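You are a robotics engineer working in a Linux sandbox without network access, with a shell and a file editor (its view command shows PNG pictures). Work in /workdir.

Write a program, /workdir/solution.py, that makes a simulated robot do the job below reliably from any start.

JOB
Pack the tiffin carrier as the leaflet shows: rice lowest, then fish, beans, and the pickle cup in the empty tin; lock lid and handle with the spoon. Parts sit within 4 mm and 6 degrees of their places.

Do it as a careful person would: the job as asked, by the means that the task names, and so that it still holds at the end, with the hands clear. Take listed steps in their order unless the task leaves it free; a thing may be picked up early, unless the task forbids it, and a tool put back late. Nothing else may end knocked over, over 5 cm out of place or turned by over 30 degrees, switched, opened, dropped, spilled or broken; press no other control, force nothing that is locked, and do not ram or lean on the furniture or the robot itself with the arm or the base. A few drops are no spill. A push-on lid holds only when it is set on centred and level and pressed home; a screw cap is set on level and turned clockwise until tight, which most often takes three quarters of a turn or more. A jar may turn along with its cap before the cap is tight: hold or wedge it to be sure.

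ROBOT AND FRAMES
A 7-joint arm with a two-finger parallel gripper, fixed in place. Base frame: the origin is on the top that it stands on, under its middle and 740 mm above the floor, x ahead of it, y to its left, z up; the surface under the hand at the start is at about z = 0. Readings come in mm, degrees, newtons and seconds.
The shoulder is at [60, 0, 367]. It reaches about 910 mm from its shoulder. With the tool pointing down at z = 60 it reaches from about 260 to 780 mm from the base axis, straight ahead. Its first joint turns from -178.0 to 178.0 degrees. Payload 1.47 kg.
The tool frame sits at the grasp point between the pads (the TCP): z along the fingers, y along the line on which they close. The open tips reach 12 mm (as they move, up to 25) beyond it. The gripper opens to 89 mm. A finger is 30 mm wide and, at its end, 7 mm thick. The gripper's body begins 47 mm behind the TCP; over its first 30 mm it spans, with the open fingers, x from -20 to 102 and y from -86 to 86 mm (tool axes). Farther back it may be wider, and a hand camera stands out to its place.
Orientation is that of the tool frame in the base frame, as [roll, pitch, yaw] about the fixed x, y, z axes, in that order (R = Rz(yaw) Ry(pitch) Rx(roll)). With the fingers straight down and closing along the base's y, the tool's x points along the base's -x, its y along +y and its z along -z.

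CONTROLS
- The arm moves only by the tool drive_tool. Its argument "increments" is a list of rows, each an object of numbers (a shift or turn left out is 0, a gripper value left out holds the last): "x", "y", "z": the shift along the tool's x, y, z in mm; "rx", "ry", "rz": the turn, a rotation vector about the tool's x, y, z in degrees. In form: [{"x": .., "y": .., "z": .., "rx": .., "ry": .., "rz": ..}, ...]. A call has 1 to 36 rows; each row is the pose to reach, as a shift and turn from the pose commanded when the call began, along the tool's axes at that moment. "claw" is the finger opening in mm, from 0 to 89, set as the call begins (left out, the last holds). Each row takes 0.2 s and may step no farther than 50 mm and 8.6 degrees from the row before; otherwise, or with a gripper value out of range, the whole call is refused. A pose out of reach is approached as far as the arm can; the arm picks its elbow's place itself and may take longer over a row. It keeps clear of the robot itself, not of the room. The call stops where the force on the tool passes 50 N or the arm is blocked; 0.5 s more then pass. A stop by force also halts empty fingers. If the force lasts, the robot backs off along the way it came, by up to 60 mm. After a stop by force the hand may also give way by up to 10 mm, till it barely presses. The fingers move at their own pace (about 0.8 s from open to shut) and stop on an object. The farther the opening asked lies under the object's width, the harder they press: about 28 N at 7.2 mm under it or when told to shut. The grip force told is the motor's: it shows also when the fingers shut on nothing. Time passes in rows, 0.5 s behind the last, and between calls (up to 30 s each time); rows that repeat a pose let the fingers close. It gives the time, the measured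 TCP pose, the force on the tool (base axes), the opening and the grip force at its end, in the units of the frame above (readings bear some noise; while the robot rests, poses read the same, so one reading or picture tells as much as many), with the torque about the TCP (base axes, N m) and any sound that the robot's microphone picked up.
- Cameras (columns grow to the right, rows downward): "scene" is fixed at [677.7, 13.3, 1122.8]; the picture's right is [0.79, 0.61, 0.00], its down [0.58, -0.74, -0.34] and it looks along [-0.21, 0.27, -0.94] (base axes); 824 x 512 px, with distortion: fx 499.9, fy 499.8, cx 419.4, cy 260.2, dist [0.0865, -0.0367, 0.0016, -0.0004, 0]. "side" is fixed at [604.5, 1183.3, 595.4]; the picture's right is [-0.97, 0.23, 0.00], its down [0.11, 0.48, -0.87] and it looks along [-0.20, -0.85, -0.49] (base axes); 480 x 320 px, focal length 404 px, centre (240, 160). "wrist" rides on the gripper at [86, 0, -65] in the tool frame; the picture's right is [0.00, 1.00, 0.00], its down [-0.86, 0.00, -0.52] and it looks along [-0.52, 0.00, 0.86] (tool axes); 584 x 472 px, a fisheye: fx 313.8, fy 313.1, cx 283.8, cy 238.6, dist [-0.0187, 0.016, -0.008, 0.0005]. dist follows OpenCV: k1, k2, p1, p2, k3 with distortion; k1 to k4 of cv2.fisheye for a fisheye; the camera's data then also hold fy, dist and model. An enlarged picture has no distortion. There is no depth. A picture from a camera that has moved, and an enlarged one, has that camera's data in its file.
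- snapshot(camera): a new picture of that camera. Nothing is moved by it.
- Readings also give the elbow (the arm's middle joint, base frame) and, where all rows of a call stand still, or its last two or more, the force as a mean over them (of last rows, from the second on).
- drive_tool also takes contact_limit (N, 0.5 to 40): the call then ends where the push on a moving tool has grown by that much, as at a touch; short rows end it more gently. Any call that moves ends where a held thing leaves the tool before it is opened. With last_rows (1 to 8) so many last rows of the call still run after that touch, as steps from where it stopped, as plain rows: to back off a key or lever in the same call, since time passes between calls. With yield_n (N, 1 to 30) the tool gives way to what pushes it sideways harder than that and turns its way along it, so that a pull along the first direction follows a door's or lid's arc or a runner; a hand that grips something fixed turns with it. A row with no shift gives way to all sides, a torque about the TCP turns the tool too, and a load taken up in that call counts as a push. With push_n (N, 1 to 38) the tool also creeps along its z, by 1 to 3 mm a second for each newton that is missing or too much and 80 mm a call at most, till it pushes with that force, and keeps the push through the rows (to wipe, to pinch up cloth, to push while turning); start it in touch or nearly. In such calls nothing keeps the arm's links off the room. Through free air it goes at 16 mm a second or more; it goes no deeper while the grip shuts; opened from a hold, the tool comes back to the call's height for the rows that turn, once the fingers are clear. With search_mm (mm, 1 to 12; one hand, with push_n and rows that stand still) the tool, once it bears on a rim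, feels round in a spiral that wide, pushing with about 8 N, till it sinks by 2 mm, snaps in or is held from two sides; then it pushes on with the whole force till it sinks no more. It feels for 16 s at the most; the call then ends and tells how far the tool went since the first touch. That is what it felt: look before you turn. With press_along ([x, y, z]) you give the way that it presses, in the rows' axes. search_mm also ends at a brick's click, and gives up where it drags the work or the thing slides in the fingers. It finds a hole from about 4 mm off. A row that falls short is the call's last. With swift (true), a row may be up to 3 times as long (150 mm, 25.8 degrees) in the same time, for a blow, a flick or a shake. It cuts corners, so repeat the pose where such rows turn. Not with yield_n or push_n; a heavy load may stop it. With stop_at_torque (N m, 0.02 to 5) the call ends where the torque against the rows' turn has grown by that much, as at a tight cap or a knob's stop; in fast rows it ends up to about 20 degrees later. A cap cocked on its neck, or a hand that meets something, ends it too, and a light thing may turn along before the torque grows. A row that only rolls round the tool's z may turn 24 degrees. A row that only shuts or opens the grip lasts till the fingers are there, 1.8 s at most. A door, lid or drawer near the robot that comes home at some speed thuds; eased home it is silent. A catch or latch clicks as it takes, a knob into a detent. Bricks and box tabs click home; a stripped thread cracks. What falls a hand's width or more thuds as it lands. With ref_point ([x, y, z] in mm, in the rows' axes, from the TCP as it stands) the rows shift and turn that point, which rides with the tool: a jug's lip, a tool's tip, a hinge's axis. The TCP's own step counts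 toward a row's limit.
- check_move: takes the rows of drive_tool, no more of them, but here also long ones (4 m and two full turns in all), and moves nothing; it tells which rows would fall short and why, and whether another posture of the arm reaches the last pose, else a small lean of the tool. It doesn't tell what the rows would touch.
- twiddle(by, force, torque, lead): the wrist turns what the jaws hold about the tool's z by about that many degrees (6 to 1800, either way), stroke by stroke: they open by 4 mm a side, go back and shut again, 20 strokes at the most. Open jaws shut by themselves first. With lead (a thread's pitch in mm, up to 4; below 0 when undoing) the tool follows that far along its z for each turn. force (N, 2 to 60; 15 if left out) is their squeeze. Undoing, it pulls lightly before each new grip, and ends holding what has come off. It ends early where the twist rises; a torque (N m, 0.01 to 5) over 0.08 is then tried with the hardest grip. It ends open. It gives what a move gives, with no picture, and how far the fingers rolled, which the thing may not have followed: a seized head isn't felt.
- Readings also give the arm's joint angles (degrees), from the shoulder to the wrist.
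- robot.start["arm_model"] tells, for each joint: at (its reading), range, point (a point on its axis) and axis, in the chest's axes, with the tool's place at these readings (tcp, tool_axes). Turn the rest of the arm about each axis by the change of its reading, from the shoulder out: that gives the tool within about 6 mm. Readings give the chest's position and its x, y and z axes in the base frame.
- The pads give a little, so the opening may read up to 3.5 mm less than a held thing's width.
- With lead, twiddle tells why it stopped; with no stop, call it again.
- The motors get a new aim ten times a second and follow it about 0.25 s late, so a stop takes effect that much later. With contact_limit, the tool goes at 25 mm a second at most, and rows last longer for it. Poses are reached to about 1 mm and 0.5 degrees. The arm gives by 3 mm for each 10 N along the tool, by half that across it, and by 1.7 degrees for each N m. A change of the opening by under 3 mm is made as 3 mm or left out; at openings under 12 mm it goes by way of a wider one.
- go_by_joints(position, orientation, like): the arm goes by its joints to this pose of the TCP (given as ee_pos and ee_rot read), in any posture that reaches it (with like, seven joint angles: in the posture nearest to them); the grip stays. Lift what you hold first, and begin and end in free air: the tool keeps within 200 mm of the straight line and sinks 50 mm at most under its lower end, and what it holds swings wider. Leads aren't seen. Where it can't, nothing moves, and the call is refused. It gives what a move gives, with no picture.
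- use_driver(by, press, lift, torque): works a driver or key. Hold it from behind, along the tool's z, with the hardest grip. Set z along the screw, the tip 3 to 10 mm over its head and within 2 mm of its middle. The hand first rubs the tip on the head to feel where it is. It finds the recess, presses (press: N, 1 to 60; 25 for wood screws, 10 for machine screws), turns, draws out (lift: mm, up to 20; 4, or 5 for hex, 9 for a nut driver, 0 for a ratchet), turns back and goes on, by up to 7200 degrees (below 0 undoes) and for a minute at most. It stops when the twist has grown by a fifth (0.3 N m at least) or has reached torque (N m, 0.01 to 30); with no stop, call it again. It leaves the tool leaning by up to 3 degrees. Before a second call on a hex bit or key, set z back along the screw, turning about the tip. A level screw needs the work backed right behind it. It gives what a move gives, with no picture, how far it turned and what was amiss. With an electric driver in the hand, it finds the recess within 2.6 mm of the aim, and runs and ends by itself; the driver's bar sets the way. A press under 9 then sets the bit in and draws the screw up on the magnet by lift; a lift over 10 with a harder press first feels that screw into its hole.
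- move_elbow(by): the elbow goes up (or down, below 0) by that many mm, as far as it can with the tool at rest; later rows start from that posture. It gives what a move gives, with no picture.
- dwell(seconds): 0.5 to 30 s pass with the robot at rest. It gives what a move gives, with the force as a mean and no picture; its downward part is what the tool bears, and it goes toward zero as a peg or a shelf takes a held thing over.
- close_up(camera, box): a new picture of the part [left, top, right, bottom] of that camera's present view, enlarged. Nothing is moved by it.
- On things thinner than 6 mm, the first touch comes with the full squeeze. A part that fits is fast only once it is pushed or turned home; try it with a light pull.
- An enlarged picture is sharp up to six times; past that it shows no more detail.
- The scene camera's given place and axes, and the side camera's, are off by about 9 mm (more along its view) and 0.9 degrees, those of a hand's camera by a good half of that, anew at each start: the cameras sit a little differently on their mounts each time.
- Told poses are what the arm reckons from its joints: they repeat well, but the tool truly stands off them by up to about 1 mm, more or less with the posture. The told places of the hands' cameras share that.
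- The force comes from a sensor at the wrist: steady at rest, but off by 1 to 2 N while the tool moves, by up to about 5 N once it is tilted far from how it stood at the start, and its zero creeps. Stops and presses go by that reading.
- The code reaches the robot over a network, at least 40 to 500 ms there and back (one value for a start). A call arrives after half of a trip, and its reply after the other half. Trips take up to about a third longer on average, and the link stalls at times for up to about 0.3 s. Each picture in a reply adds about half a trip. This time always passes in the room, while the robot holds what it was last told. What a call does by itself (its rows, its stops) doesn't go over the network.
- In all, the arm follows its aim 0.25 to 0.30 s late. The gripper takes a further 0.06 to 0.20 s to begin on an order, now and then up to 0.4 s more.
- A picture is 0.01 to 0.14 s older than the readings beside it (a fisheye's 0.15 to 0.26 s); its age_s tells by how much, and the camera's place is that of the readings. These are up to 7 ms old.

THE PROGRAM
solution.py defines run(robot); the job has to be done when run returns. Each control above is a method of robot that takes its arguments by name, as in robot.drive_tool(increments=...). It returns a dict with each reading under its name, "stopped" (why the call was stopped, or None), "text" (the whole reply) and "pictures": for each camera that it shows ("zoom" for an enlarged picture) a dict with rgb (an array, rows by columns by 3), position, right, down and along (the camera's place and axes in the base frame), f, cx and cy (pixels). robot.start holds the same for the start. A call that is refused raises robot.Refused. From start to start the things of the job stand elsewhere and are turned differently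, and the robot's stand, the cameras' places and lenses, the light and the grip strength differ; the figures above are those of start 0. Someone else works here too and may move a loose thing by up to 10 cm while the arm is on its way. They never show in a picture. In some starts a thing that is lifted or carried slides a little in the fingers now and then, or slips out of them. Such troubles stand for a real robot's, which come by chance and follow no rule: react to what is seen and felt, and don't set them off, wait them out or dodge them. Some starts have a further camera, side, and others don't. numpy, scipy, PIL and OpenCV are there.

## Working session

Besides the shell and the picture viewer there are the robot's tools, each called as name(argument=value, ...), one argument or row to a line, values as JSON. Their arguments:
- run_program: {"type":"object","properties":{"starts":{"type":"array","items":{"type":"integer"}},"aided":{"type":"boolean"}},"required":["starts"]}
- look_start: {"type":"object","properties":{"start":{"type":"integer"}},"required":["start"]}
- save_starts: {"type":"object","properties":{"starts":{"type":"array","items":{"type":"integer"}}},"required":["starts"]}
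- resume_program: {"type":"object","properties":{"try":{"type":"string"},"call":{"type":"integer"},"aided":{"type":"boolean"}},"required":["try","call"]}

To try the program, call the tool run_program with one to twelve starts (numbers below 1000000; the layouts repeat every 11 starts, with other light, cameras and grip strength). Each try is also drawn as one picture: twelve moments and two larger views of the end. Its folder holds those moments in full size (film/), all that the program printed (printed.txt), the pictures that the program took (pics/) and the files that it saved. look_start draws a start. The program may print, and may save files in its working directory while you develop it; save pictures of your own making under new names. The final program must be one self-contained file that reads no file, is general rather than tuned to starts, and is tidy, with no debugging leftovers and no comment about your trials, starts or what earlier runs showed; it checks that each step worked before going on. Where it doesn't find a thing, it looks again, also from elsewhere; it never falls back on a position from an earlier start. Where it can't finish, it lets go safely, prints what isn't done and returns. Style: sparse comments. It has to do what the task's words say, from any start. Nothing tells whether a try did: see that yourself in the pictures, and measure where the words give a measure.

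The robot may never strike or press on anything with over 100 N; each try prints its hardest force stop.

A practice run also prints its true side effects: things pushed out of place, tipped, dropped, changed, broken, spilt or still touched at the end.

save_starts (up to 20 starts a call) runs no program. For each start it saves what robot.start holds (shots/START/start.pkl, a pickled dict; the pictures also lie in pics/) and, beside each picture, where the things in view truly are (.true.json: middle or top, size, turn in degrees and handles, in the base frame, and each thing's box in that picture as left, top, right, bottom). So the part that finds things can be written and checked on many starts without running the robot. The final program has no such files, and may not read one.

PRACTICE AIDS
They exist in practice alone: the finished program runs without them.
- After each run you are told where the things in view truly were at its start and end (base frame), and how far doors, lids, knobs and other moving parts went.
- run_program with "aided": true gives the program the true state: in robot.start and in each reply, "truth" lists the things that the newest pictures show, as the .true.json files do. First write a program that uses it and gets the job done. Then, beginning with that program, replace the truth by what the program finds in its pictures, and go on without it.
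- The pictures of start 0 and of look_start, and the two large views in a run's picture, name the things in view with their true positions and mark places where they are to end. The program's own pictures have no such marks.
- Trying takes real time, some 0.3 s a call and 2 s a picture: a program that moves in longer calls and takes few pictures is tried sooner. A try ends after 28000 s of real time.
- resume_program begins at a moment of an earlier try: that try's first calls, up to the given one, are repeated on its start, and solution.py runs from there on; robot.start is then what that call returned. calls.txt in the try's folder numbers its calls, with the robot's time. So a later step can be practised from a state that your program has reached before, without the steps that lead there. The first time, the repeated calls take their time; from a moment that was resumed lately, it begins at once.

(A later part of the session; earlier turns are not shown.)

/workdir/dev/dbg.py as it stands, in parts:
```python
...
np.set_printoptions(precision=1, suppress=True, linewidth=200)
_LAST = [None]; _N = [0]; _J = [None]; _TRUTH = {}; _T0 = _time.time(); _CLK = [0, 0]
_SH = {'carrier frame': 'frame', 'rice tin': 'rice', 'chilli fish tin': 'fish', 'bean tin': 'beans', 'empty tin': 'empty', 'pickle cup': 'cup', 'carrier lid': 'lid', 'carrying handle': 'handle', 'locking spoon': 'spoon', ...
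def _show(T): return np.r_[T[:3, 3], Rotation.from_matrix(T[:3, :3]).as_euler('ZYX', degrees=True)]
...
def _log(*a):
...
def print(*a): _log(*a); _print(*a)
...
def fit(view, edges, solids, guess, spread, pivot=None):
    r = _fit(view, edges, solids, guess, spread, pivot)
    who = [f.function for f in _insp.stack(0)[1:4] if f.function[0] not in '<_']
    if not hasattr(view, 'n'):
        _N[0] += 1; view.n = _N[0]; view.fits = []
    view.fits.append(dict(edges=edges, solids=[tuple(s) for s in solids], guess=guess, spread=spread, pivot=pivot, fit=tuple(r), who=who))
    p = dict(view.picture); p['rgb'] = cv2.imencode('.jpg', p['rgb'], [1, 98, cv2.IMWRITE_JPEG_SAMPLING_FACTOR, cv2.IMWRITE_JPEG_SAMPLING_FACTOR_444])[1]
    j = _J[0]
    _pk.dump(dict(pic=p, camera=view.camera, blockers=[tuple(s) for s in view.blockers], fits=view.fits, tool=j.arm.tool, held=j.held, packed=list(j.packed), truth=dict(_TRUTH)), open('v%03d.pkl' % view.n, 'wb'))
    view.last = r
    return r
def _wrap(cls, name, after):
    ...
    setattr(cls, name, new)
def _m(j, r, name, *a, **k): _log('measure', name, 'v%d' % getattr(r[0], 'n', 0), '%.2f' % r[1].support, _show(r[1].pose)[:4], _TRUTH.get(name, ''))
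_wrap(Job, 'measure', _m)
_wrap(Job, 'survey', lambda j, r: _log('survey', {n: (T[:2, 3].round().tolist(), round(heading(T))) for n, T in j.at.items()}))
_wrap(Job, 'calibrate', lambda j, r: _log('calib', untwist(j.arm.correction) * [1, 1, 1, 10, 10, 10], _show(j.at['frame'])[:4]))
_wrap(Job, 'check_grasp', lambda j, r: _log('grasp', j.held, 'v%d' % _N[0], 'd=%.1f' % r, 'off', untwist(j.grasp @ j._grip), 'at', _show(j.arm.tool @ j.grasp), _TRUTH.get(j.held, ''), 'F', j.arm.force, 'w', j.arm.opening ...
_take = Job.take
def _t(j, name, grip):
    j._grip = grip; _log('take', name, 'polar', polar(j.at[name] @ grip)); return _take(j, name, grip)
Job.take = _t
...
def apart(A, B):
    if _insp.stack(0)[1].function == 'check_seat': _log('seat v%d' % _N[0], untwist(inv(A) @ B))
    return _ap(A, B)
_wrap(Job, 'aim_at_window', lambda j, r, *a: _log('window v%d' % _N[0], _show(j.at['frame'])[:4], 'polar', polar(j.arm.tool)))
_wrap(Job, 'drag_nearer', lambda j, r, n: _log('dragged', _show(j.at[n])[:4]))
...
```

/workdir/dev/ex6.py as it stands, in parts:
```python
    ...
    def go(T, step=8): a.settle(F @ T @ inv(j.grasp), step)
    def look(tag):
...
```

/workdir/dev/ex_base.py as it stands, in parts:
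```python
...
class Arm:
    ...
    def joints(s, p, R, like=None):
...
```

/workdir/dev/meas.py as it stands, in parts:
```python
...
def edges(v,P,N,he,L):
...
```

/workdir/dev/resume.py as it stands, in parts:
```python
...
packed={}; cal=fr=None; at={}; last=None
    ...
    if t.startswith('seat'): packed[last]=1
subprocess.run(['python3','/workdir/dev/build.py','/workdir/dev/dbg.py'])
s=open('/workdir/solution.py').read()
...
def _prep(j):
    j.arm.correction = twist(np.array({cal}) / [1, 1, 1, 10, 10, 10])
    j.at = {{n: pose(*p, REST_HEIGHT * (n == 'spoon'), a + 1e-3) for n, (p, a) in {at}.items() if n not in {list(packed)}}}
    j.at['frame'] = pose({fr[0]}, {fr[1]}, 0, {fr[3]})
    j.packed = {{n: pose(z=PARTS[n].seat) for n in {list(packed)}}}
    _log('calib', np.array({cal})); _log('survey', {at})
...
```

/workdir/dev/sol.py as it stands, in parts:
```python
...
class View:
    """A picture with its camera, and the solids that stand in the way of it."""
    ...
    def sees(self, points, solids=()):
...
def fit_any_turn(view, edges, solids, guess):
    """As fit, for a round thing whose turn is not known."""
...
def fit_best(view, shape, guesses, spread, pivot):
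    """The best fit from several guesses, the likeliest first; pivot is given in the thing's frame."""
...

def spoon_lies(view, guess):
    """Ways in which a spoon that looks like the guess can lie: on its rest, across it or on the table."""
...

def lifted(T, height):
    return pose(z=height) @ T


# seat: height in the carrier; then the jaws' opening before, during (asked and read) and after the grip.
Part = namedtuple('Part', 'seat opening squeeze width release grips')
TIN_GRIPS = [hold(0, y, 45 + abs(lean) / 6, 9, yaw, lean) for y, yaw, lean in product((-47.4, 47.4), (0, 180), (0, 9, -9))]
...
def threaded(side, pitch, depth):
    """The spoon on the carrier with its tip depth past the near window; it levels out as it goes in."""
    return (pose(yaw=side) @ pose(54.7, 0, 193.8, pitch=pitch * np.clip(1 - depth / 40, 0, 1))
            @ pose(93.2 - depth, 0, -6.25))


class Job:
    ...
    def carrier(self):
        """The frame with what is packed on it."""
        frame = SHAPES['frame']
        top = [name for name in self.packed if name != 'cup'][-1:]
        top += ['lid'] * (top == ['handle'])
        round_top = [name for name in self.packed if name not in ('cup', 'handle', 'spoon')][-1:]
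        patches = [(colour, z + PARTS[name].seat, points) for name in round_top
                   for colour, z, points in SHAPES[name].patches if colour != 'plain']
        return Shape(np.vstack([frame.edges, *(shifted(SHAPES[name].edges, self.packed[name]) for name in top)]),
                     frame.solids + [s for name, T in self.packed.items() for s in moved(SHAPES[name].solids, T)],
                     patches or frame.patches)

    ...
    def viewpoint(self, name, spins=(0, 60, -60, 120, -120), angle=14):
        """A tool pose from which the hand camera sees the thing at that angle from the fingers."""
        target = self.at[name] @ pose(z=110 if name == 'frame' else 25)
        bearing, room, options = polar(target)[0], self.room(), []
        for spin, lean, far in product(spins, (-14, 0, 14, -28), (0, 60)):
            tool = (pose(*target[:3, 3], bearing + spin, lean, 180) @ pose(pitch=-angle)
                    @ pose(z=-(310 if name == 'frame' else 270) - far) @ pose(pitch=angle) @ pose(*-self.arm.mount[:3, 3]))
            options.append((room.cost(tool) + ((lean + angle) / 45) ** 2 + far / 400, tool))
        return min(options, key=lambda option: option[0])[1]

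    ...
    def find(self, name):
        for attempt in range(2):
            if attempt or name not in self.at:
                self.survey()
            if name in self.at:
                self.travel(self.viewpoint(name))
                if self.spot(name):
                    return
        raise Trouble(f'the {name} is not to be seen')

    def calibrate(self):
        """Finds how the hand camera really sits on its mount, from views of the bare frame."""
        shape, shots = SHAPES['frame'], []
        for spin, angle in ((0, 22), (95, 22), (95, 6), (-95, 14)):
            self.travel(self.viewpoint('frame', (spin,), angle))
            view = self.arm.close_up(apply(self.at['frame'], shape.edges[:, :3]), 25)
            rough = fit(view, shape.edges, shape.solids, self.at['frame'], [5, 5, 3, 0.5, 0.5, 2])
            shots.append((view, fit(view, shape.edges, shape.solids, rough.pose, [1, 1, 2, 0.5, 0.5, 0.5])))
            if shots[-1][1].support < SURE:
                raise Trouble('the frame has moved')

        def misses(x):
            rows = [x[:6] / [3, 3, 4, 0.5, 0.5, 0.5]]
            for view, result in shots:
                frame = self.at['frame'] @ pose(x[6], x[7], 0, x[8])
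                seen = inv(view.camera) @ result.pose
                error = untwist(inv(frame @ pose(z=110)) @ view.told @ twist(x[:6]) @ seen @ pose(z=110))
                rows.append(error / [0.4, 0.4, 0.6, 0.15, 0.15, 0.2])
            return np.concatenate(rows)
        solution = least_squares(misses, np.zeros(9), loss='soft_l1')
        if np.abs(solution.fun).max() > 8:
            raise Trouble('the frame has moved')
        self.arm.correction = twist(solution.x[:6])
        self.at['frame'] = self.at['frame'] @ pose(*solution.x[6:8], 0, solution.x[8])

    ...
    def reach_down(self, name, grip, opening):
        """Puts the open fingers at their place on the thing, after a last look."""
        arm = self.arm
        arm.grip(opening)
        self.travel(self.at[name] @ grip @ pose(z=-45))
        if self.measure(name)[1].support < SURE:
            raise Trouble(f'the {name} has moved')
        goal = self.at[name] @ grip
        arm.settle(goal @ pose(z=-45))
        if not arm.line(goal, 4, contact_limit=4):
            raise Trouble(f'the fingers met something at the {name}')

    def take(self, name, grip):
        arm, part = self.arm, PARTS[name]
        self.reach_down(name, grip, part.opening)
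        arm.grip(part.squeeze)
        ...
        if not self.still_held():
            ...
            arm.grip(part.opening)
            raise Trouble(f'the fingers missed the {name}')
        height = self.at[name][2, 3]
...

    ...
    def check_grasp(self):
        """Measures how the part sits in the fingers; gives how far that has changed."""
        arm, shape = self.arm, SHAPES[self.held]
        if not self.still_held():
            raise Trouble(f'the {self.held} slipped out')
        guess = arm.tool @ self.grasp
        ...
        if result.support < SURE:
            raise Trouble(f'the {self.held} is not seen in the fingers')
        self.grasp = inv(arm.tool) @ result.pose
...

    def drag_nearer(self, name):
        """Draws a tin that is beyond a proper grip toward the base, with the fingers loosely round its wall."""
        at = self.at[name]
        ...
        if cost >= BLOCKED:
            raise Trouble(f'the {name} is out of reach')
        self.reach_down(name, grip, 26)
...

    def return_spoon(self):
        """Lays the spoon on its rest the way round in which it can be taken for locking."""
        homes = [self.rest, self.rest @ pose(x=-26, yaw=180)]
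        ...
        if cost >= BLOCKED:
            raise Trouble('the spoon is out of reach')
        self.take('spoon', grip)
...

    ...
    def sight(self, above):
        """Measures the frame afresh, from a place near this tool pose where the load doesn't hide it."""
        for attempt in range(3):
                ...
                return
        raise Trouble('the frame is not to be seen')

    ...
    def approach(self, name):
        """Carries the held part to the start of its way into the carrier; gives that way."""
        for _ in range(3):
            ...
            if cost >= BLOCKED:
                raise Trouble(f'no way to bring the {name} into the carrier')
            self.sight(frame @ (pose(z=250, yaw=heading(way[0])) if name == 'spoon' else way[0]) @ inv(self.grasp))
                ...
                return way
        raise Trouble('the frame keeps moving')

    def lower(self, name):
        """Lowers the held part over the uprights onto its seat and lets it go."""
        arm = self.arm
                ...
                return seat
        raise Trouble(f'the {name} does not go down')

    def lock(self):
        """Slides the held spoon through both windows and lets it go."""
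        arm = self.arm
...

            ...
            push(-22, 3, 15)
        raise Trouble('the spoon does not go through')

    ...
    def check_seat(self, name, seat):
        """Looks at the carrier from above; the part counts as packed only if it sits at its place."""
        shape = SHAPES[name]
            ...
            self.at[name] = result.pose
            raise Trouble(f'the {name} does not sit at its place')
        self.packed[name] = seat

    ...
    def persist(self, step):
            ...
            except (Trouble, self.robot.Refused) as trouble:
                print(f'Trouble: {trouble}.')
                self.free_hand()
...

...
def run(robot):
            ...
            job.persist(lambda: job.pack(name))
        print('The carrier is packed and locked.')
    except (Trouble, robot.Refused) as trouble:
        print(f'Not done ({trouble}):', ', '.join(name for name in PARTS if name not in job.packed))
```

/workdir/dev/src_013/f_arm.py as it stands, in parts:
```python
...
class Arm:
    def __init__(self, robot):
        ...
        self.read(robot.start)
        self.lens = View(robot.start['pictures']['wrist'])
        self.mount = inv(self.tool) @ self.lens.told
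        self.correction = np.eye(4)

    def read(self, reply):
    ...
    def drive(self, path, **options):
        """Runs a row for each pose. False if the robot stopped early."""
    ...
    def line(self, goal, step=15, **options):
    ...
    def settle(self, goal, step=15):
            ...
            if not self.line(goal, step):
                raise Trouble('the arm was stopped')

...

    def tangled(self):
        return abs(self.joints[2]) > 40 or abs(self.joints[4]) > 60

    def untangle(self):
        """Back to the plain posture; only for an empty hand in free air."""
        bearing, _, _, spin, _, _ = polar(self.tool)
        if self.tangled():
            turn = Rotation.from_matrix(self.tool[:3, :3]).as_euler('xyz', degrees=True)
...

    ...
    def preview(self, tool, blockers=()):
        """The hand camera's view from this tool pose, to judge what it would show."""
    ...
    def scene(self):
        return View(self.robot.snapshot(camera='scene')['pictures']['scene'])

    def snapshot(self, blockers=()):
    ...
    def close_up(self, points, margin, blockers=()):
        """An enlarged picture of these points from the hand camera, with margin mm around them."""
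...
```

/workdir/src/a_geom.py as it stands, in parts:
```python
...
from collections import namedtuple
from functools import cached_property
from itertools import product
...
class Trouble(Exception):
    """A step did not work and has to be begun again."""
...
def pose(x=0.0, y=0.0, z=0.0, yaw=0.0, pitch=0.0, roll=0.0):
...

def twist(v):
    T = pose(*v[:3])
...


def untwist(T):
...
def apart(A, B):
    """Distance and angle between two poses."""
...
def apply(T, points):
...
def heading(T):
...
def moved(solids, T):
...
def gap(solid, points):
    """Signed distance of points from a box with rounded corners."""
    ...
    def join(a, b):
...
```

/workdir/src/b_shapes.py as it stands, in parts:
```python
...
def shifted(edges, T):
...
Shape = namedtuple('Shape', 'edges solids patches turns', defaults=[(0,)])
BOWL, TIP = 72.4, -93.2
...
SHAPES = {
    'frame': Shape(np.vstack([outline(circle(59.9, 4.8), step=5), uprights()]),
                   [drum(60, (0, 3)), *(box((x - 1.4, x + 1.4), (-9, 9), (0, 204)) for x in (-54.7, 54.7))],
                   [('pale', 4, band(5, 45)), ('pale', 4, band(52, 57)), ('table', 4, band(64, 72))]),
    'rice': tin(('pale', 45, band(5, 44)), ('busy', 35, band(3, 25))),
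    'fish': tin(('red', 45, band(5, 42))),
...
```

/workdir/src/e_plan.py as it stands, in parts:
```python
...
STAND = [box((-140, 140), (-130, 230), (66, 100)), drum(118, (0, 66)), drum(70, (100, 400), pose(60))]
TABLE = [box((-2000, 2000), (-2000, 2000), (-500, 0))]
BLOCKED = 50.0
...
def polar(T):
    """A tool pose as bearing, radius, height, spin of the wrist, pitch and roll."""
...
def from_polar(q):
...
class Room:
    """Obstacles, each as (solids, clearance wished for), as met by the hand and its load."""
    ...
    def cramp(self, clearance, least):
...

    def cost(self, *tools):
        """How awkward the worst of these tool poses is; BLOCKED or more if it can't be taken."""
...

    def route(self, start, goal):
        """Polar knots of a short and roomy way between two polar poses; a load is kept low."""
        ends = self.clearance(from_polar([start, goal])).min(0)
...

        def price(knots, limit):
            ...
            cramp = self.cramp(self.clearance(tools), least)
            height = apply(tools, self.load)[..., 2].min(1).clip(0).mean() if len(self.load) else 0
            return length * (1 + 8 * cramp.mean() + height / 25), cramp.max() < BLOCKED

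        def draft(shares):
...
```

View /workdir/pics/o.png

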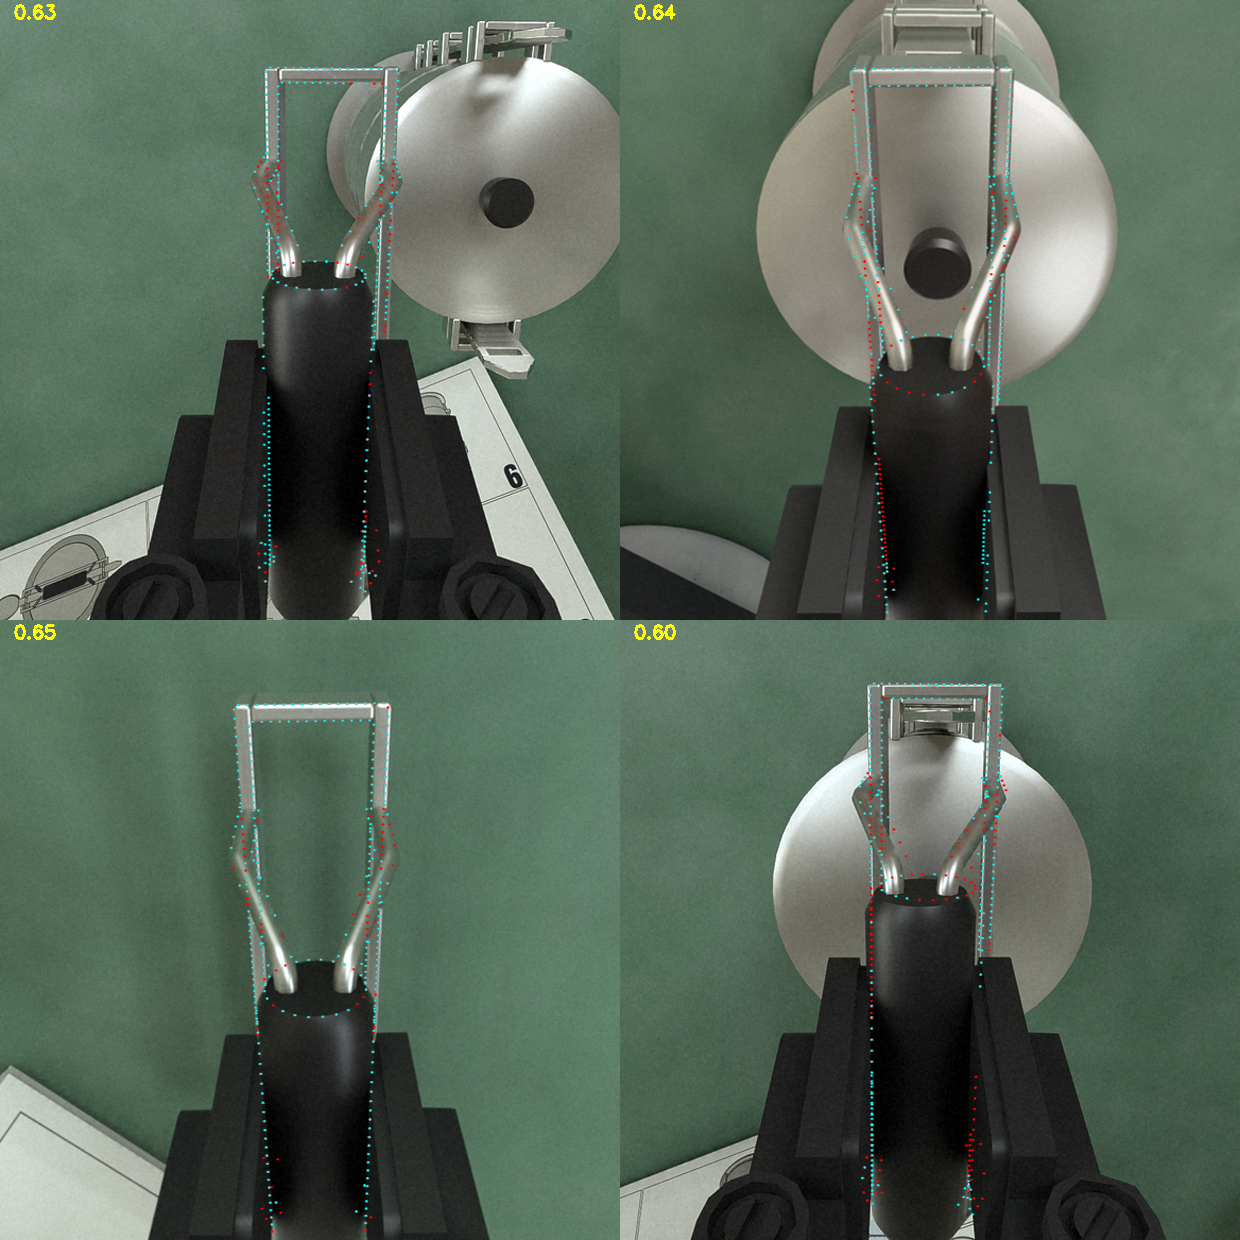

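```bash
cd /workdir; cat > src/g_job.py <<'E'

# ------------------------------------------------------------------ the job

def hold(x, y, z, depth, yaw=0, lean=0, roll=0):
    """A grip as (awkwardness, tool pose) with the thing's point (x, y, z) between the pads, depth beyond the TCP."""
    return np.hypot(lean, roll) / 40, pose(x, y, z, yaw, lean, 180 + roll) @ pose(z=-depth)


def bowl_grips(yaws, leans, bites):
    """Grips on the spoon's bowl: best deep, and leaning so that the camera sees the tip."""
    return [((11 - bite) / 8 + abs(15 - lean) / 60, hold(BOWL, 0, 7, 25 - bite, yaw, lean)[1])
            for yaw, lean, bite in product(yaws, leans, bites)]


# seat: height in the carrier; then the jaws' opening before, during (asked and read) and after the grip.
Part = namedtuple('Part', 'seat opening squeeze width release grips')
TIN_GRIPS = [hold(0, y, 45 + abs(lean) / 6, 9, yaw, lean) for y, yaw, lean in product((-47.4, 47.4), (0, 180), (0, 9, -9))]
LEANS = (0, 14, -14, 27, -27)
PARTS = {
    **{name: Part(4 + 40 * i, 26, 0, 5.5, 18, TIN_GRIPS) for i, name in enumerate(('rice', 'fish', 'beans', 'empty'))},
    'cup': Part(129, 68, 45.5, 47.6, 57, [hold(0, 0, 22, 14, *a) for a in product(range(0, 360, 30), LEANS[:3])]),
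    'lid': Part(164, 40, 14, 17.6, 34, [hold(0, 0, 20 + abs(lean) / 4, 19, yaw, lean)
                                       for yaw, lean in product(range(0, 360, 30), (0, 12, -12))]),
    'handle': Part(177, 40, 13, 16.8, 34, [hold(0, 0, 52, 14, *a) for a in product((0, 180), LEANS, LEANS)]),
    'spoon': Part(184.5, 42, 20, 29.4, 42, bowl_grips([0], (15, 8, 0), (11, 8, 6))),
}
SURE = 0.42
UPRIGHTS = SHAPES['frame'].solids[1:]
ON_REST = pose(13, 0, 14.2)
WINDOW = pose(54.7, 0, 193.8)
SPOON_SHIFT = 14.5
SPOON_HOME = WINDOW[0, 3] - TIP - SPOON_SHIFT


def threaded(side, pitch, depth):
    """The spoon on the carrier with its tip depth past the near window; it levels out as it goes in."""
    return pose(yaw=side) @ WINDOW @ pose(pitch=pitch * np.clip(1 - depth / 40, 0, 1)) @ pose(-TIP - depth, 0, -6.25)


def cheapest(options):
    return min(options, key=lambda option: option[0])


class Job:
    def __init__(self, robot):
        self.robot, self.arm = robot, Arm(robot)
        self.at, self.packed = {}, {}
        self.held, self.grasp = None, None

    # ---- what is where

    def carrier(self):
        """The frame with what is packed on it."""
        frame = SHAPES['frame']
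        top = [name for name in self.packed if name not in ('cup', 'handle', 'spoon')][-1:]
        patches = [(colour, z + PARTS[name].seat, points) for name in top
                   for colour, z, points in SHAPES[name].patches if colour != 'plain']
        top += [name for name in ('handle', 'spoon') if name in self.packed]
        return Shape(np.vstack([frame.edges, *(shifted(SHAPES[name].edges, self.packed[name]) for name in top)]),
                     frame.solids + [s for name, T in self.packed.items() for s in moved(SHAPES[name].solids, T)],
                     patches or frame.patches)

    def shape(self, name):
        return self.carrier() if name == 'frame' else SHAPES[name]

    def solids(self, name):
        return moved(self.shape(name).solids, self.at[name]) if name in self.at else []

    def load(self):
        return moved(SHAPES[self.held].solids, self.grasp) if self.held else []

    def on_carrier(self, name):
        return name != 'frame' and name in self.at and self.at[name][2, 3] > 0 and \
            norm(self.at[name][:2, 3] - self.at['frame'][:2, 3]) < 40

    def around(self, *skip, **wishes):
        wishes = {'frame': 30, 'leaflet': 45, 'rest': 15, **wishes}
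        return [(STAND, 25)] + [(self.solids(name), wishes.get(name, 25)) for name in self.at if name not in (*skip, self.held)]

    def room(self):
        return Room(self.around(frame=80) + [(TABLE, 18 if self.held else 90)], self.arm.opening, self.load())

    def travel(self, goal):
        self.arm.travel(goal, self.room())

    def candidates(self, view, name):
        shape = self.shape(name)
        return view.search(shape.patches, shape.turns, 10 * (name == 'spoon'), 8 if name == 'leaflet' else 4)

    def sightings(self, names):
        """Likely places of things in both cameras' pictures, as (score, name, pose)."""
        def search(view):
            masked = View(view.picture, inv(view.told) @ view.camera, view.blockers + self.solids('frame'))
            return {name: self.candidates(view if name == 'frame' or not self.packed else masked, name) for name in names}
        near, far = search(self.arm.snapshot(self.load())), search(self.arm.scene())
        offsets = [near[n][0][1][:3, 3] - far[n][0][1][:3, 3] for n in names if near[n][0][0] > 0.5 < far[n][0][0]]
        offsets = [offset for offset in offsets if norm(offset) < 50]
        offset = pose(*np.median(offsets, 0)) if offsets else np.eye(4)
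        self.arm.scene_shift = offset @ self.arm.scene_shift
        return ([(score, name, T) for name in names for score, T in near[name]]
                + [(score, name, offset @ T) for name in names for score, T in far[name]])

    def survey(self, wanted=(), bearing=None):
        """Brings the rough places of all loose things up to date, from as many lookouts as the wanted ones take."""
        arm, known = self.arm, dict(self.at)
        names = [name for name in SHAPES if name not in self.packed and name != self.held]
        found = [(0.3 if name in wanted else 0.5, name, known[name]) for name in names if name in known]
        bearing = polar(known['frame'])[0] if bearing is None else bearing
        for turn in (-20, 20, -45, 0):
            self.travel(from_polar([bearing + turn, 450, 380, 0, *(polar(arm.tool)[4:] if self.held else (-20, 0))])[0])
            if not self.held:
                arm.untangle()
            for score, name, T in self.sightings(names):
                stayed = name in known and norm(T[:2, 3] - known[name][:2, 3]) < 25 and score > 0.3
                found.append((score + 0.2, name, known[name]) if stayed else (score, name, T))
            best = {}
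            for score, name, T in sorted(found, key=lambda item: -item[0]):
                rivals = [other for n, (_, other) in best.items() if {n, name} != {'spoon', 'rest'}]
                if name not in best and score >= 0.3 and all(norm(T[:2, 3] - other[:2, 3]) > 45 for other in rivals):
                    best[name] = score, T
            self.at.update({name: T for name, (_, T) in best.items()})
            if all(name in best and best[name][0] > 0.5 for name in wanted):
                return

    def viewpoint(self, name, spins=(0, 60, -60, 120, -120), angle=14):
        """A tool pose from which the hand camera sees the thing at that angle from the fingers."""
        target = lifted(self.at[name], 110 if name == 'frame' else 25)
        bearing, room, options = polar(target)[0], self.room(), []
        for spin, lean, far in product(spins, (-14, 0, 14, -28), (0, 60)):
            tool = (pose(*target[:3, 3], bearing + spin, lean, 180) @ pose(pitch=-angle)
                    @ pose(z=-(310 if name == 'frame' else 270) - far) @ pose(pitch=angle) @ pose(*-self.arm.mount[:3, 3]))
            options.append((room.cost(tool) + ((lean + angle) / 45) ** 2 + far / 400, tool))
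        return cheapest(options)[1]

    def measure(self, name, rough=False):
        """Fits a thing at rest in a close-up from where the hand is; tells whether it is there."""
        shape, guess, spread = self.shape(name), self.at[name], 5 if rough else 3
        view = self.arm.close_up(apply(guess, shape.edges[:, :3]), 8 + 2 * spread, self.load())
        if name != 'frame' and 'frame' in self.at:
            view.blockers += moved(UPRIGHTS, self.at['frame']) if self.on_carrier(name) else self.solids('frame')
        if name == 'spoon':
            result = fit_best(view, shape, list(spoon_lies(view, guess)) if rough else [guess],
                              [spread, spread, 3, 3, 2.5, 3], pose(BOWL, 0, 7))
        else:
            if rough and len(shape.turns) == 1 and name != 'cup':
                guess, spread = fit_any_turn(view, shape.edges, shape.solids, guess).pose, 1.5
            result = fit(view, shape.edges, shape.solids, guess, [spread, spread, 0.7, 0, 0, spread * (name != 'cup')])
            if name == 'frame' and self.packed and result.support > SURE:
                result = fit(view, SHAPES['frame'].edges, shape.solids, result.pose, [1, 1, 0.5, 0, 0, 1])
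            result = result._replace(pose=lifted(result.pose, guess[2, 3] - result.pose[2, 3]))
        if result.support > SURE:
            self.at[name] = result.pose
        return result.support > SURE

    def spot(self, name):
        """Looks for the thing on the table from where the hand is, near its last known place first."""
        last = self.at[name]
        found = [(score - norm(T[:2, 3] - last[:2, 3]) / 1000, T)
                 for score, T in self.candidates(self.arm.snapshot(self.load()), name) if score > 0.25]
        for _, T in sorted(found, key=lambda item: -item[0])[:2]:
            self.at[name] = T
            if self.measure(name, rough=True):
                return True
        self.at[name] = last
        return False

    def find(self, name):
        for attempt in range(3):
            if attempt:
                self.survey([name])
            if name in self.at:
                self.travel(self.viewpoint(name, *[[(60, -60), (120, -120)][attempt - 1]] * bool(attempt)))
                if self.on_carrier(name) and self.measure(name) or self.spot(name):
                    return
        raise Trouble(f'the {name} is not to be seen')

    def calibrate(self):
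        """Finds how the hand camera really sits on its mount, from views of the bare frame."""
        self.find('frame')
        shape, shots = SHAPES['frame'], []
        for spin, angle in ((0, 22), (95, 22), (95, 6), (-95, 14)):
            self.travel(self.viewpoint('frame', (spin,), angle))
            view = self.arm.close_up(apply(self.at['frame'], shape.edges[:, :3]), 25)
            rough = fit(view, shape.edges, shape.solids, self.at['frame'], [5, 5, 3, 0.5, 0.5, 2])
            shots.append((view, fit(view, shape.edges, shape.solids, rough.pose, [1, 1, 2, 0.5, 0.5, 0.5])))
            if shots[-1][1].support < SURE:
                raise Trouble('the frame has moved')

        def misses(x):
            rows = [x[:6] / [3, 3, 4, 0.5, 0.5, 0.5]]
            for view, result in shots:
                frame = self.at['frame'] @ pose(x[6], x[7], 0, x[8])
                seen = inv(view.camera) @ result.pose
                error = untwist(inv(frame @ pose(z=110)) @ view.told @ twist(x[:6]) @ seen @ pose(z=110))
                rows.append(error / [0.4, 0.4, 0.6, 0.15, 0.15, 0.2])
            return np.concatenate(rows)
        solution = least_squares(misses, np.zeros(9), loss='soft_l1')
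        if np.abs(solution.fun).max() > 8:
            raise Trouble('the frame has moved')
        self.arm.correction = twist(solution.x[:6])
        self.at['frame'] = self.at['frame'] @ pose(*solution.x[6:8], 0, solution.x[8])

    # ---- taking

    def placing(self, name, grasp):
        """The best way to bring a part held like this to its seat, as (cost, its poses on the carrier in turn)."""
        part, frame = PARTS[name], self.at['frame']
        if name == 'spoon':
            room = Room(self.around(name, frame=10), part.release)
            ways = [(-pitch / 40, [threaded(side, pitch, depth) for depth in (-22, 0, 20, 40, SPOON_HOME)])
                    for side, pitch in product((0, 180), (0, -8, -15, -22))]
        else:
            room = Room(self.around(name, 'frame') + [(moved(UPRIGHTS, frame), 15)], part.release)
            ways = [(0, [pose(z=z, yaw=yaw) for z in (222, 180, part.seat)])
                    for yaw in range(0, 360, 30 if name == 'cup' else 180)]
        return cheapest((extra + room.cost(*(frame @ T @ inv(grasp) for T in way)), way) for extra, way in ways)

    def pick_cost(self, name, at, grip):
        if self.on_carrier(name):
            obstacles = self.around(name, 'frame') + [(moved(UPRIGHTS, self.at['frame']), 15)]
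        else:
            obstacles = self.around(name, rest=5 if name == 'spoon' else 15) + [(TABLE, 4)]
        tool = at @ grip
        return Room(obstacles, PARTS[name].opening).cost(tool, tool @ pose(z=-45), lifted(tool, 20))

    def best_grip(self, name, at):
        options = sorted(((extra + self.pick_cost(name, at, grip), grip) for extra, grip in PARTS[name].grips),
                         key=lambda option: option[0])
        return cheapest((cost + self.placing(name, inv(grip))[0], grip) for cost, grip in options[:12])

    def reach_down(self, name, grip):
        """Puts the open fingers at their place on the thing, after a last look."""
        arm = self.arm
        arm.grip(PARTS[name].opening)
        self.travel(self.at[name] @ grip @ pose(z=-45))
        if not self.measure(name):
            raise Trouble(f'the {name} has moved')
        goal = self.at[name] @ grip
        arm.settle(goal @ pose(z=-45))
        if not arm.line(goal, 4, contact_limit=4):
            raise Trouble(f'the fingers met something at the {name}')

    def take(self, name, grip):
        arm, part = self.arm, PARTS[name]
        self.reach_down(name, grip)
        arm.grip(part.squeeze)
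        self.held, self.grasp = name, inv(grip)
        if not self.still_held():
            self.held = None
            arm.grip(part.opening)
            raise Trouble(f'the fingers missed the {name}')
        arm.line(lifted(arm.tool, 222 - self.at[name][2, 3] if self.on_carrier(name) else 20), 6)
        self.check_grasp()

    def still_held(self):
        part = PARTS[self.held]
        return max((part.squeeze + part.width) / 2, part.width - 3) < self.arm.opening < part.width + 3

    def check_grasp(self):
        """Measures how the part sits in the fingers; gives how far that has changed."""
        arm, shape = self.arm, SHAPES[self.held]
        if not self.still_held():
            raise Trouble(f'the {self.held} slipped out')
        guess, pads = arm.tool @ self.grasp, arm.tool @ pose(z=14)
        view = arm.close_up(apply(guess, shape.edges[:, :3]), 12)
        view.blockers += self.solids('frame')
        for wide in (1, 3):
            guesses = [lifted(pads @ pose(pitch=pitch, roll=roll) @ inv(pads) @ guess, -drop)
                       for (pitch, roll), drop in product(((0, 0), (5, 0), (-5, 0), (0, 4), (0, -4)), (0, 4, 8))]
            result = fit_best(view, shape, guesses, wide * np.array([1.5, 0.5, 1.5, 1, 1.5, 1]), inv(guess) @ pads)
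            if result.support > SURE + 0.12:
                break
        if result.support < SURE:
            raise Trouble(f'the {self.held} is not seen in the fingers')
        self.grasp = inv(arm.tool) @ result.pose
        return norm(apply(guess, shape.edges[:, :3]) - apply(result.pose, shape.edges[:, :3]), axis=1).max()

    def drag_nearer(self, name):
        """Draws a tin that is beyond a proper grip toward the base, with the fingers loosely round its wall."""
        at = self.at[name]
        out = pose(*at[:3, 3], polar(at)[0])
        options = []
        for yaw, roll in ((90, -26), (-90, 26)):
            grip = inv(at) @ out @ hold(-50, 0, 45, 9, yaw, 0, roll)[1]
            room = Room(self.around(name), PARTS[name].opening, moved(SHAPES[name].solids, inv(grip)))
            for swerve, way in product((0, 20, -20, 40, -40), (130, 100, 70, 45)):
                shift = pose(*(out @ pose(yaw=swerve))[:3, 0] * -way)
                path = [pose(*shift[:3, 3] * part) @ at @ grip for part in (0, 0.5, 1)]
                left = max(0, polar(shift @ at)[1] - 680)
                options.append((room.cost(*path) + left / 30 + abs(swerve) / 200, grip, shift))
        cost, grip, shift = cheapest(options)
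        if cost >= BLOCKED:
            raise Trouble(f'the {name} is out of reach')
        self.reach_down(name, grip)
        self.arm.line(shift @ self.arm.tool, 4, contact_limit=8)
        self.arm.line(self.arm.tool @ pose(z=-50), 8)
        self.at[name] = shift @ at

    def return_spoon(self):
        """Lays the spoon on its rest the way round in which it can be taken for locking."""
        self.find('rest')
        homes = [self.at['rest'] @ pose(yaw=yaw) @ ON_REST for yaw in (0, 180)]
        homes = [(self.best_grip('spoon', home)[0], home) for home in homes]
        cost, grip, home = cheapest(
            (extra + later + self.pick_cost('spoon', self.at['spoon'], grip) + self.pick_cost('spoon', home, grip), grip, home)
            for (extra, grip), (later, home) in product(bowl_grips((0, 180), (14, 7, 0, -7, -14), (11, 6, 4)), homes))
        if cost >= BLOCKED:
            raise Trouble('the spoon is out of reach')
        self.take('spoon', grip)
        self.set_down(home)

    # ---- placing

    def let_go(self, place):
        self.arm.grip(PARTS[self.held].release)
        self.at[self.held], self.held = place, None

    def set_down(self, place):
        arm = self.arm
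        self.travel(lifted(place, 20) @ inv(self.grasp))
        with suppress(Trouble):
            self.aim(inv(self.at['frame']) @ lifted(place, 20))
        arm.line(lifted(arm.tool, -20.5), 2, contact_limit=3)
        self.let_go(place)
        arm.line(arm.tool @ pose(z=-45), 8)

    def sight(self, above):
        """Measures the frame afresh, from a place near this tool pose where the load doesn't hide it."""
        for attempt in range(3):
            if attempt:
                self.survey(['frame'])
            frame, solids, room, options = self.at['frame'], self.solids('frame'), self.room(), []
            points = apply(frame, SHAPES['frame'].edges[::3, :3])
            for x, y, z in product((20, 50, 80), (-70, -35, 0, 35, 70), (15, 45)):
                tool = above.copy()
                tool[:3, 3] = (pose(*frame[:2, 3], above[2, 3] + z, heading(above)) @ pose(-x, -y))[:3, 3]
                seen = self.arm.preview(tool, self.load()).sees(points, solids).mean()
                options.append((0.3 * room.cost(tool) - 4 * seen + apart(tool, above)[0] / 200, tool))
            self.travel(cheapest(options)[1])
            if self.measure('frame') or self.spot('frame'):
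                return
        raise Trouble('the frame is not to be seen')

    def aim(self, place, point=(0, 0, 0)):
        """Brings the held part to a pose on the carrier, following any slide; most exactly at this point of it."""
        arm, place = self.arm, self.at['frame'] @ place
        for _ in range(3):
            arm.settle(place @ inv(self.grasp), 8)
            if self.check_grasp() < 1.2:
                break
        else:
            arm.settle(place @ inv(self.grasp), 8)
        for _ in range(3):
            miss = (place - arm.tool @ self.grasp)[:3] @ [*point, 1]
            if norm(miss) > 0.35 and not arm.line(pose(*miss) @ arm.tool):
                raise Trouble('the arm was stopped')

    def approach(self, name):
        """Carries the held part to the start of its way into the carrier; gives that way."""
        for _ in range(3):
            frame = self.at['frame']
            cost, way = self.placing(name, self.grasp)
            if cost >= BLOCKED:
                raise Trouble(f'no way to bring the {name} into the carrier')
            self.sight(frame @ (pose(z=250, yaw=heading(way[0])) if name == 'spoon' else way[0]) @ inv(self.grasp))
            self.check_grasp()
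            if max(apart(frame, self.at['frame'])) < 10:
                if name == 'spoon':
                    self.travel(self.at['frame'] @ way[0] @ inv(self.grasp))
                self.aim(way[0])
                return way
        raise Trouble('the frame keeps moving')

    def lower(self, name):
        """Lowers the held part over the uprights onto its seat and lets it go."""
        arm = self.arm
        for _ in range(4):
            seat = self.at['frame'] @ self.approach(name)[-1]
            start, height = arm.tool, seat[2, 3]
            goal = lifted(start, height - (start @ self.grasp)[2, 3])
            for above, step, limit in ((max(165 - height, 8), 3, 4), (8, 5, 4), (-4, 1.5, 5)):
                if not arm.line(lifted(goal, above), step, contact_limit=limit):
                    break
            if (arm.tool @ self.grasp)[2, 3] > height + 2 or not self.still_held():
                self.check_grasp()
            seated = (arm.tool @ self.grasp)[2, 3] < height + 2
            if seated:
                self.let_go(seat)
            arm.line(lifted(arm.tool, start[2, 3] - arm.tool[2, 3]), 12 if seated else 5)
            if seated:
                return
        raise Trouble(f'the {name} does not go down')

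    def lock(self):
        """Slides the held spoon through both windows and lets it go."""
        arm = self.arm
        for rise in (0.5, 2, -1, 0.5):
            way = self.approach('spoon')
            side, pitch = heading(way[-1]), polar(way[0])[4]
            self.sight_window(side)

            def slide(start, end, step, limit):
                frame, path = self.at['frame'], np.linspace(start, end, int(abs(end - start) / step) + 2)[1:]
                held = inv(frame @ threaded(side, pitch, start)) @ arm.tool
                return arm.drive([frame @ threaded(side, pitch, depth) @ held for depth in path], contact_limit=limit)
            free = arm.force
            for start, end, step in ((-22, -7, 4), (-7, 12, 1.5), (12, 100, 4), (100, 120, 1.5), (120, SPOON_HOME, 2)):
                if start in (-7, 100):
                    self.aim(threaded(side, pitch, start) @ pose(BOWL, pitch=rise / 2.9) @ pose(-BOWL), (TIP, 0, 6))
                if not slide(start, end, step, 3) or norm((arm.force - free)[:2]) > 2.5:
                    break
            else:
                arm.line(lifted(arm.tool, -1.2), 1)
                self.let_go(self.at['frame'] @ pose(z=PARTS['spoon'].seat, yaw=side) @ pose(SPOON_SHIFT))
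                arm.line(arm.tool @ pose(z=-45), 6)
                return
            self.check_grasp()
            tip = inv(self.at['frame'] @ pose(yaw=side) @ WINDOW) @ arm.tool @ self.grasp @ pose(TIP)
            slide(-tip[0, 3], -22, 3, 15)
        raise Trouble('the spoon does not go through')

    def sight_window(self, side):
        """Measures the near window in the same view as the spoon's tip."""
        window = self.at['frame'] @ pose(yaw=side) @ WINDOW
        view = self.arm.close_up(window[None, :3, 3], 32, self.load())
        result = fit(view, SHAPES['frame'].edges, self.carrier().solids, self.at['frame'], [0.3, 1.5, 1, 0, 0, 0], window)
        if result.support > SURE:
            self.at['frame'] = result.pose

    def check_seat(self, name):
        """Looks at the carrier from above; the part counts as packed only if it sits at its place."""
        shape, seat = SHAPES[name], PARTS[name].seat
        self.at['frame'] = frame = lifted(self.at['frame'], -self.at['frame'][2, 3])
        side = 180 * round((heading(self.at[name]) - heading(frame)) / 180)
        self.packed[name] = seat = pose(z=seat, yaw=side) @ pose(SPOON_SHIFT * (name == 'spoon'))
        try:
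            self.travel(self.viewpoint('frame'))
            self.measure('frame')
        finally:
            del self.packed[name]
        place = self.at['frame'] @ seat
        view = self.arm.close_up(apply(place, shape.edges[:, :3]), 30 if name == 'cup' else 12)
        view.blockers += self.solids('frame') if name == 'spoon' else moved(UPRIGHTS, self.at['frame'])
        result = max((fit(view, shape.edges, shape.solids, place, [wide, wide, 0.3, 1, 1, 2 * (name != 'cup')])
                      for wide in (2, 8)), key=lambda r: r.support)
        shift, turn = apart(place, result.pose)
        if result.support > SURE and shift < 3.5 and turn < 5:
            self.packed[name] = seat
            del self.at[name]
        elif result.support > SURE:
            self.at[name] = result.pose
        return name in self.packed

    # ---- the steps

    def prepare(self):
        arm = self.arm
        arm.line(lifted(arm.tool, 380 - arm.tool[2, 3]), 20)
        score, T = self.candidates(View(self.robot.start['pictures']['scene']), 'frame')[0]
        self.survey(SHAPES, polar(T if score > 0.5 else arm.tool)[0])
        if 'frame' not in self.at:
            raise Trouble('the frame is not to be seen')
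        self.persist(self.calibrate)

    def pack(self, name):
        if self.on_carrier(name) and self.check_seat(name):
            return
        for _ in range(3):
            self.survey()
            self.find(name)
            if name == 'spoon' and 'rest' in self.at:
                self.spot('rest')
            cost, grip = self.best_grip(name, self.at[name])
            if cost < BLOCKED:
                self.take(name, grip)
                self.lock() if name == 'spoon' else self.lower(name)
                if self.check_seat(name):
                    return
                raise Trouble(f'the {name} does not sit at its place')
            if name == 'spoon':
                self.return_spoon()
            elif PARTS[name].grips is TIN_GRIPS:
                self.drag_nearer(name)
        raise Trouble(f'the {name} is out of reach')

    def persist(self, step):
        for tries_left in reversed(range(5)):
            try:
                return step()
            except (Trouble, self.robot.Refused) as trouble:
                print(f'Trouble: {trouble}.')
                self.free_hand()
                if not tries_left:
                    raise

    def free_hand(self):
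        """Sets down what is still held, if possible where it was taken, and draws the hand back."""
        arm = self.arm
        with suppress(Trouble, self.robot.Refused):
            if self.held and self.still_held():
                self.set_down(self.at[self.held])
        with suppress(Trouble, self.robot.Refused):
            if self.held and self.still_held():
                arm.line(lifted(arm.tool, -(arm.tool @ self.grasp)[2, 3]), 4, contact_limit=3)
        if self.held:
            name, last = self.held, arm.tool @ self.grasp
            self.let_go(pose(*last[:2, 3], 1, heading(last)))
            self.at[name][2, 3] = PARTS[name].seat * self.on_carrier(name)
        with suppress(Trouble, self.robot.Refused):
            backs = np.array([arm.tool @ pose(z=-45 * k) for k in range(6)])
            clearance = self.room().clearance(backs)[:, :-3].min(1)
            arm.line(backs[np.argmax(np.minimum(clearance, 15))], 8)


def run(robot):
    job = Job(robot)
    try:
        job.prepare()
        for name in PARTS:
            job.persist(lambda: job.pack(name))
        print('The carrier is packed and locked.')
    except (Trouble, robot.Refused) as trouble:
        print(f'Not done ({trouble}):', ', '.join(name for name in PARTS if name not in job.packed))
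E
python3 - <<'E'
s=open('/workdir/src/a_geom.py').read()
s=s.replace("from functools","from contextlib import suppress\nfrom functools")
s=s.replace("def twist(v):","def lifted(T, height):\n    return pose(z=height) @ T\n\n\ndef twist(v):")
open('/workdir/src/a_geom.py','w').write(s)
s=open('/workdir/src/f_arm.py').read()
s=s.replace("        self.correction = np.eye(4)\n","        self.correction, self.scene_shift = np.eye(4), np.eye(4)\n")
s=s.replace("""        return View(self.robot.snapshot(camera='scene')['pictures']['scene'])
""","""        view = View(self.robot.snapshot(camera='scene')['pictures']['scene'])
        view.camera = self.scene_shift @ view.told
        return view
""")
s=s.replace('''    def tangled(self):
        return abs(self.joints[2]) > 40 or abs(self.joints[4]) > 60

''','').replace("if self.tangled():","if abs(self.joints[2]) > 40 or abs(self.joints[4]) > 60:")
open('/workdir/src/f_arm.py','w').write(s)
s=open('/workdir/src/e_plan.py').read()
s=s.replace("""            height = apply(tools, self.load)[..., 2].min(1).clip(0).mean() if len(self.load) else 0
            return length * (1 + 8 * cramp.mean() + height / 25), cramp.max() < BLOCKED
""","""            return length * (1 + 8 * cramp.mean() + self.risk(tools)), cramp.max() < BLOCKED
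""")
s=s.replace("    def cost(self, *tools):",'''    def risk(self, tools):
        """How much harm the load would do if it fell: it is best low, and not over other things."""
        if not len(self.load):
            return 0.0
        points = apply(tools, self.load[::3])
        shadow = points * [1, 1, 0] + [0, 0, 12]
        over = np.min([gap(s, shadow).min(1) for solids in self.obstacles for s in solids], 0) < 10
        return points[..., 2].min(1).clip(0).mean() / 25 + 4 * over.mean()

    def cost(self, *tools):''')
s=s.replace('"""Polar knots of a short and roomy way between two polar poses; a load is kept low."""','"""Polar knots of a short, roomy and safe way between two polar poses."""')
open('/workdir/src/e_plan.py','w').write(s)
s=open('/workdir/dev/dbg.py').read()
a=s.index("def _m(j, r"); b=s.index("_wrap(Job, 'calibrate'")
s=s[:a]+'''def _lastfit(): return _LF[0]
def _m(j, r, name, *a, **k): _log('measure', name, 'v%d' % _N[0], '%.2f' % _LF[0].support, _show(_LF[0].pose)[:6 if name == 'spoon' else 4], _TRUTH.get(name, ''))
_wrap(Job, 'measure', _m)
_sv = Job.survey
def _s(j, *a):
    old = dict(j.at); _sv(j, *a)
    ch = {n: (T[:2, 3].round().tolist(), round(heading(T))) for n, T in j.at.items() if n not in old or old[n] is not T}
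    bad = {n: (T[:2, 3].round().tolist(), _TRUTH[n][0]) for n, T in j.at.items() if n in _TRUTH and n != j.held and norm(T[:2, 3] - _TRUTH[n][0]) > 25}
    _log('survey', ch)
    if bad: _log('  ** WRONG', bad)
Job.survey = _s
'''+s[b:]
s=s.replace("    view.last = r\n","    _LF[0] = r\n").replace("_LAST = [None];","_LF = [None]; _LAST = [None];")
s=s.replace("'leaflet': 'leaflet'}","'spoon rest': 'rest'}")
s=s.replace("_wrap(Job, 'aim_at_window', lambda j, r, *a: _log('window v%d' % _N[0],","_wrap(Job, 'sight_window', lambda j, r, *a: _log('window v%d' % _N[0], '%.2f' % _LF[0].support,")
s=s.replace("'d=%.1f' % r,","'%.2f d=%.1f' % (_LF[0].support, r),")
s=s.replace("_log('seat v%d' % _N[0], untwist","_log('seat v%d %.2f' % (_N[0], _LF[0].support), untwist")
s=s.replace("_insp.stack(0)[1:4] if","_insp.stack(0)[1:6] if")
s=s.replace("_log('take', name, 'polar', polar(j.at[name] @ grip))","_log('take', name, 'polar', polar(j.at[name] @ grip), 'grip', _show(grip))")
open('/workdir/dev/dbg.py','w').write(s)
s=open('/workdir/dev/resume.py').read()
s=s.replace("REST_HEIGHT * (n == 'spoon')","14 * (n == 'spoon')")
open('/workdir/dev/resume.py','w').write(s)
E
python3 dev/build.py dev/dbg.py; cat dev/t_plan.py
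```

```text
from tv import *
class Rb:
    def __init__(s,k): s.start=pickle.load(open(f'/workdir/shots/{k}/start.pkl','rb'))
for k in range(11):
    L=layout(k); j=Job(Rb(k)); t=time.time()
    j.at={n:pose(*v[:2],14.2*(n=='spoon'),v[2]) for n,v in L.items() if n!='rest'}; o=[]
    for n in PARTS:
        c,g=j.best_grip(n,j.at[n]); pc,way=j.placings(n,inv(g))[0]; q=polar(j.at[n]@g); q2=polar(j.at['frame']@way[0]@g)
        o.append('%s %.1f+%.1f s%d>%d l%d%s'%(n[:3],c-pc,pc,q[3],q2[3],q[4],'/%d'%q[5] if abs(q[5])>1 else '')+(' r%d p%d'%(q2[1],polar(way[0])[4]) if n=='spoon' else ''))
        j.packed[n]=way[-1]; del j.at[n]
    print(k,' | '.join(o),'%.1fs'%(time.time()-t))
```

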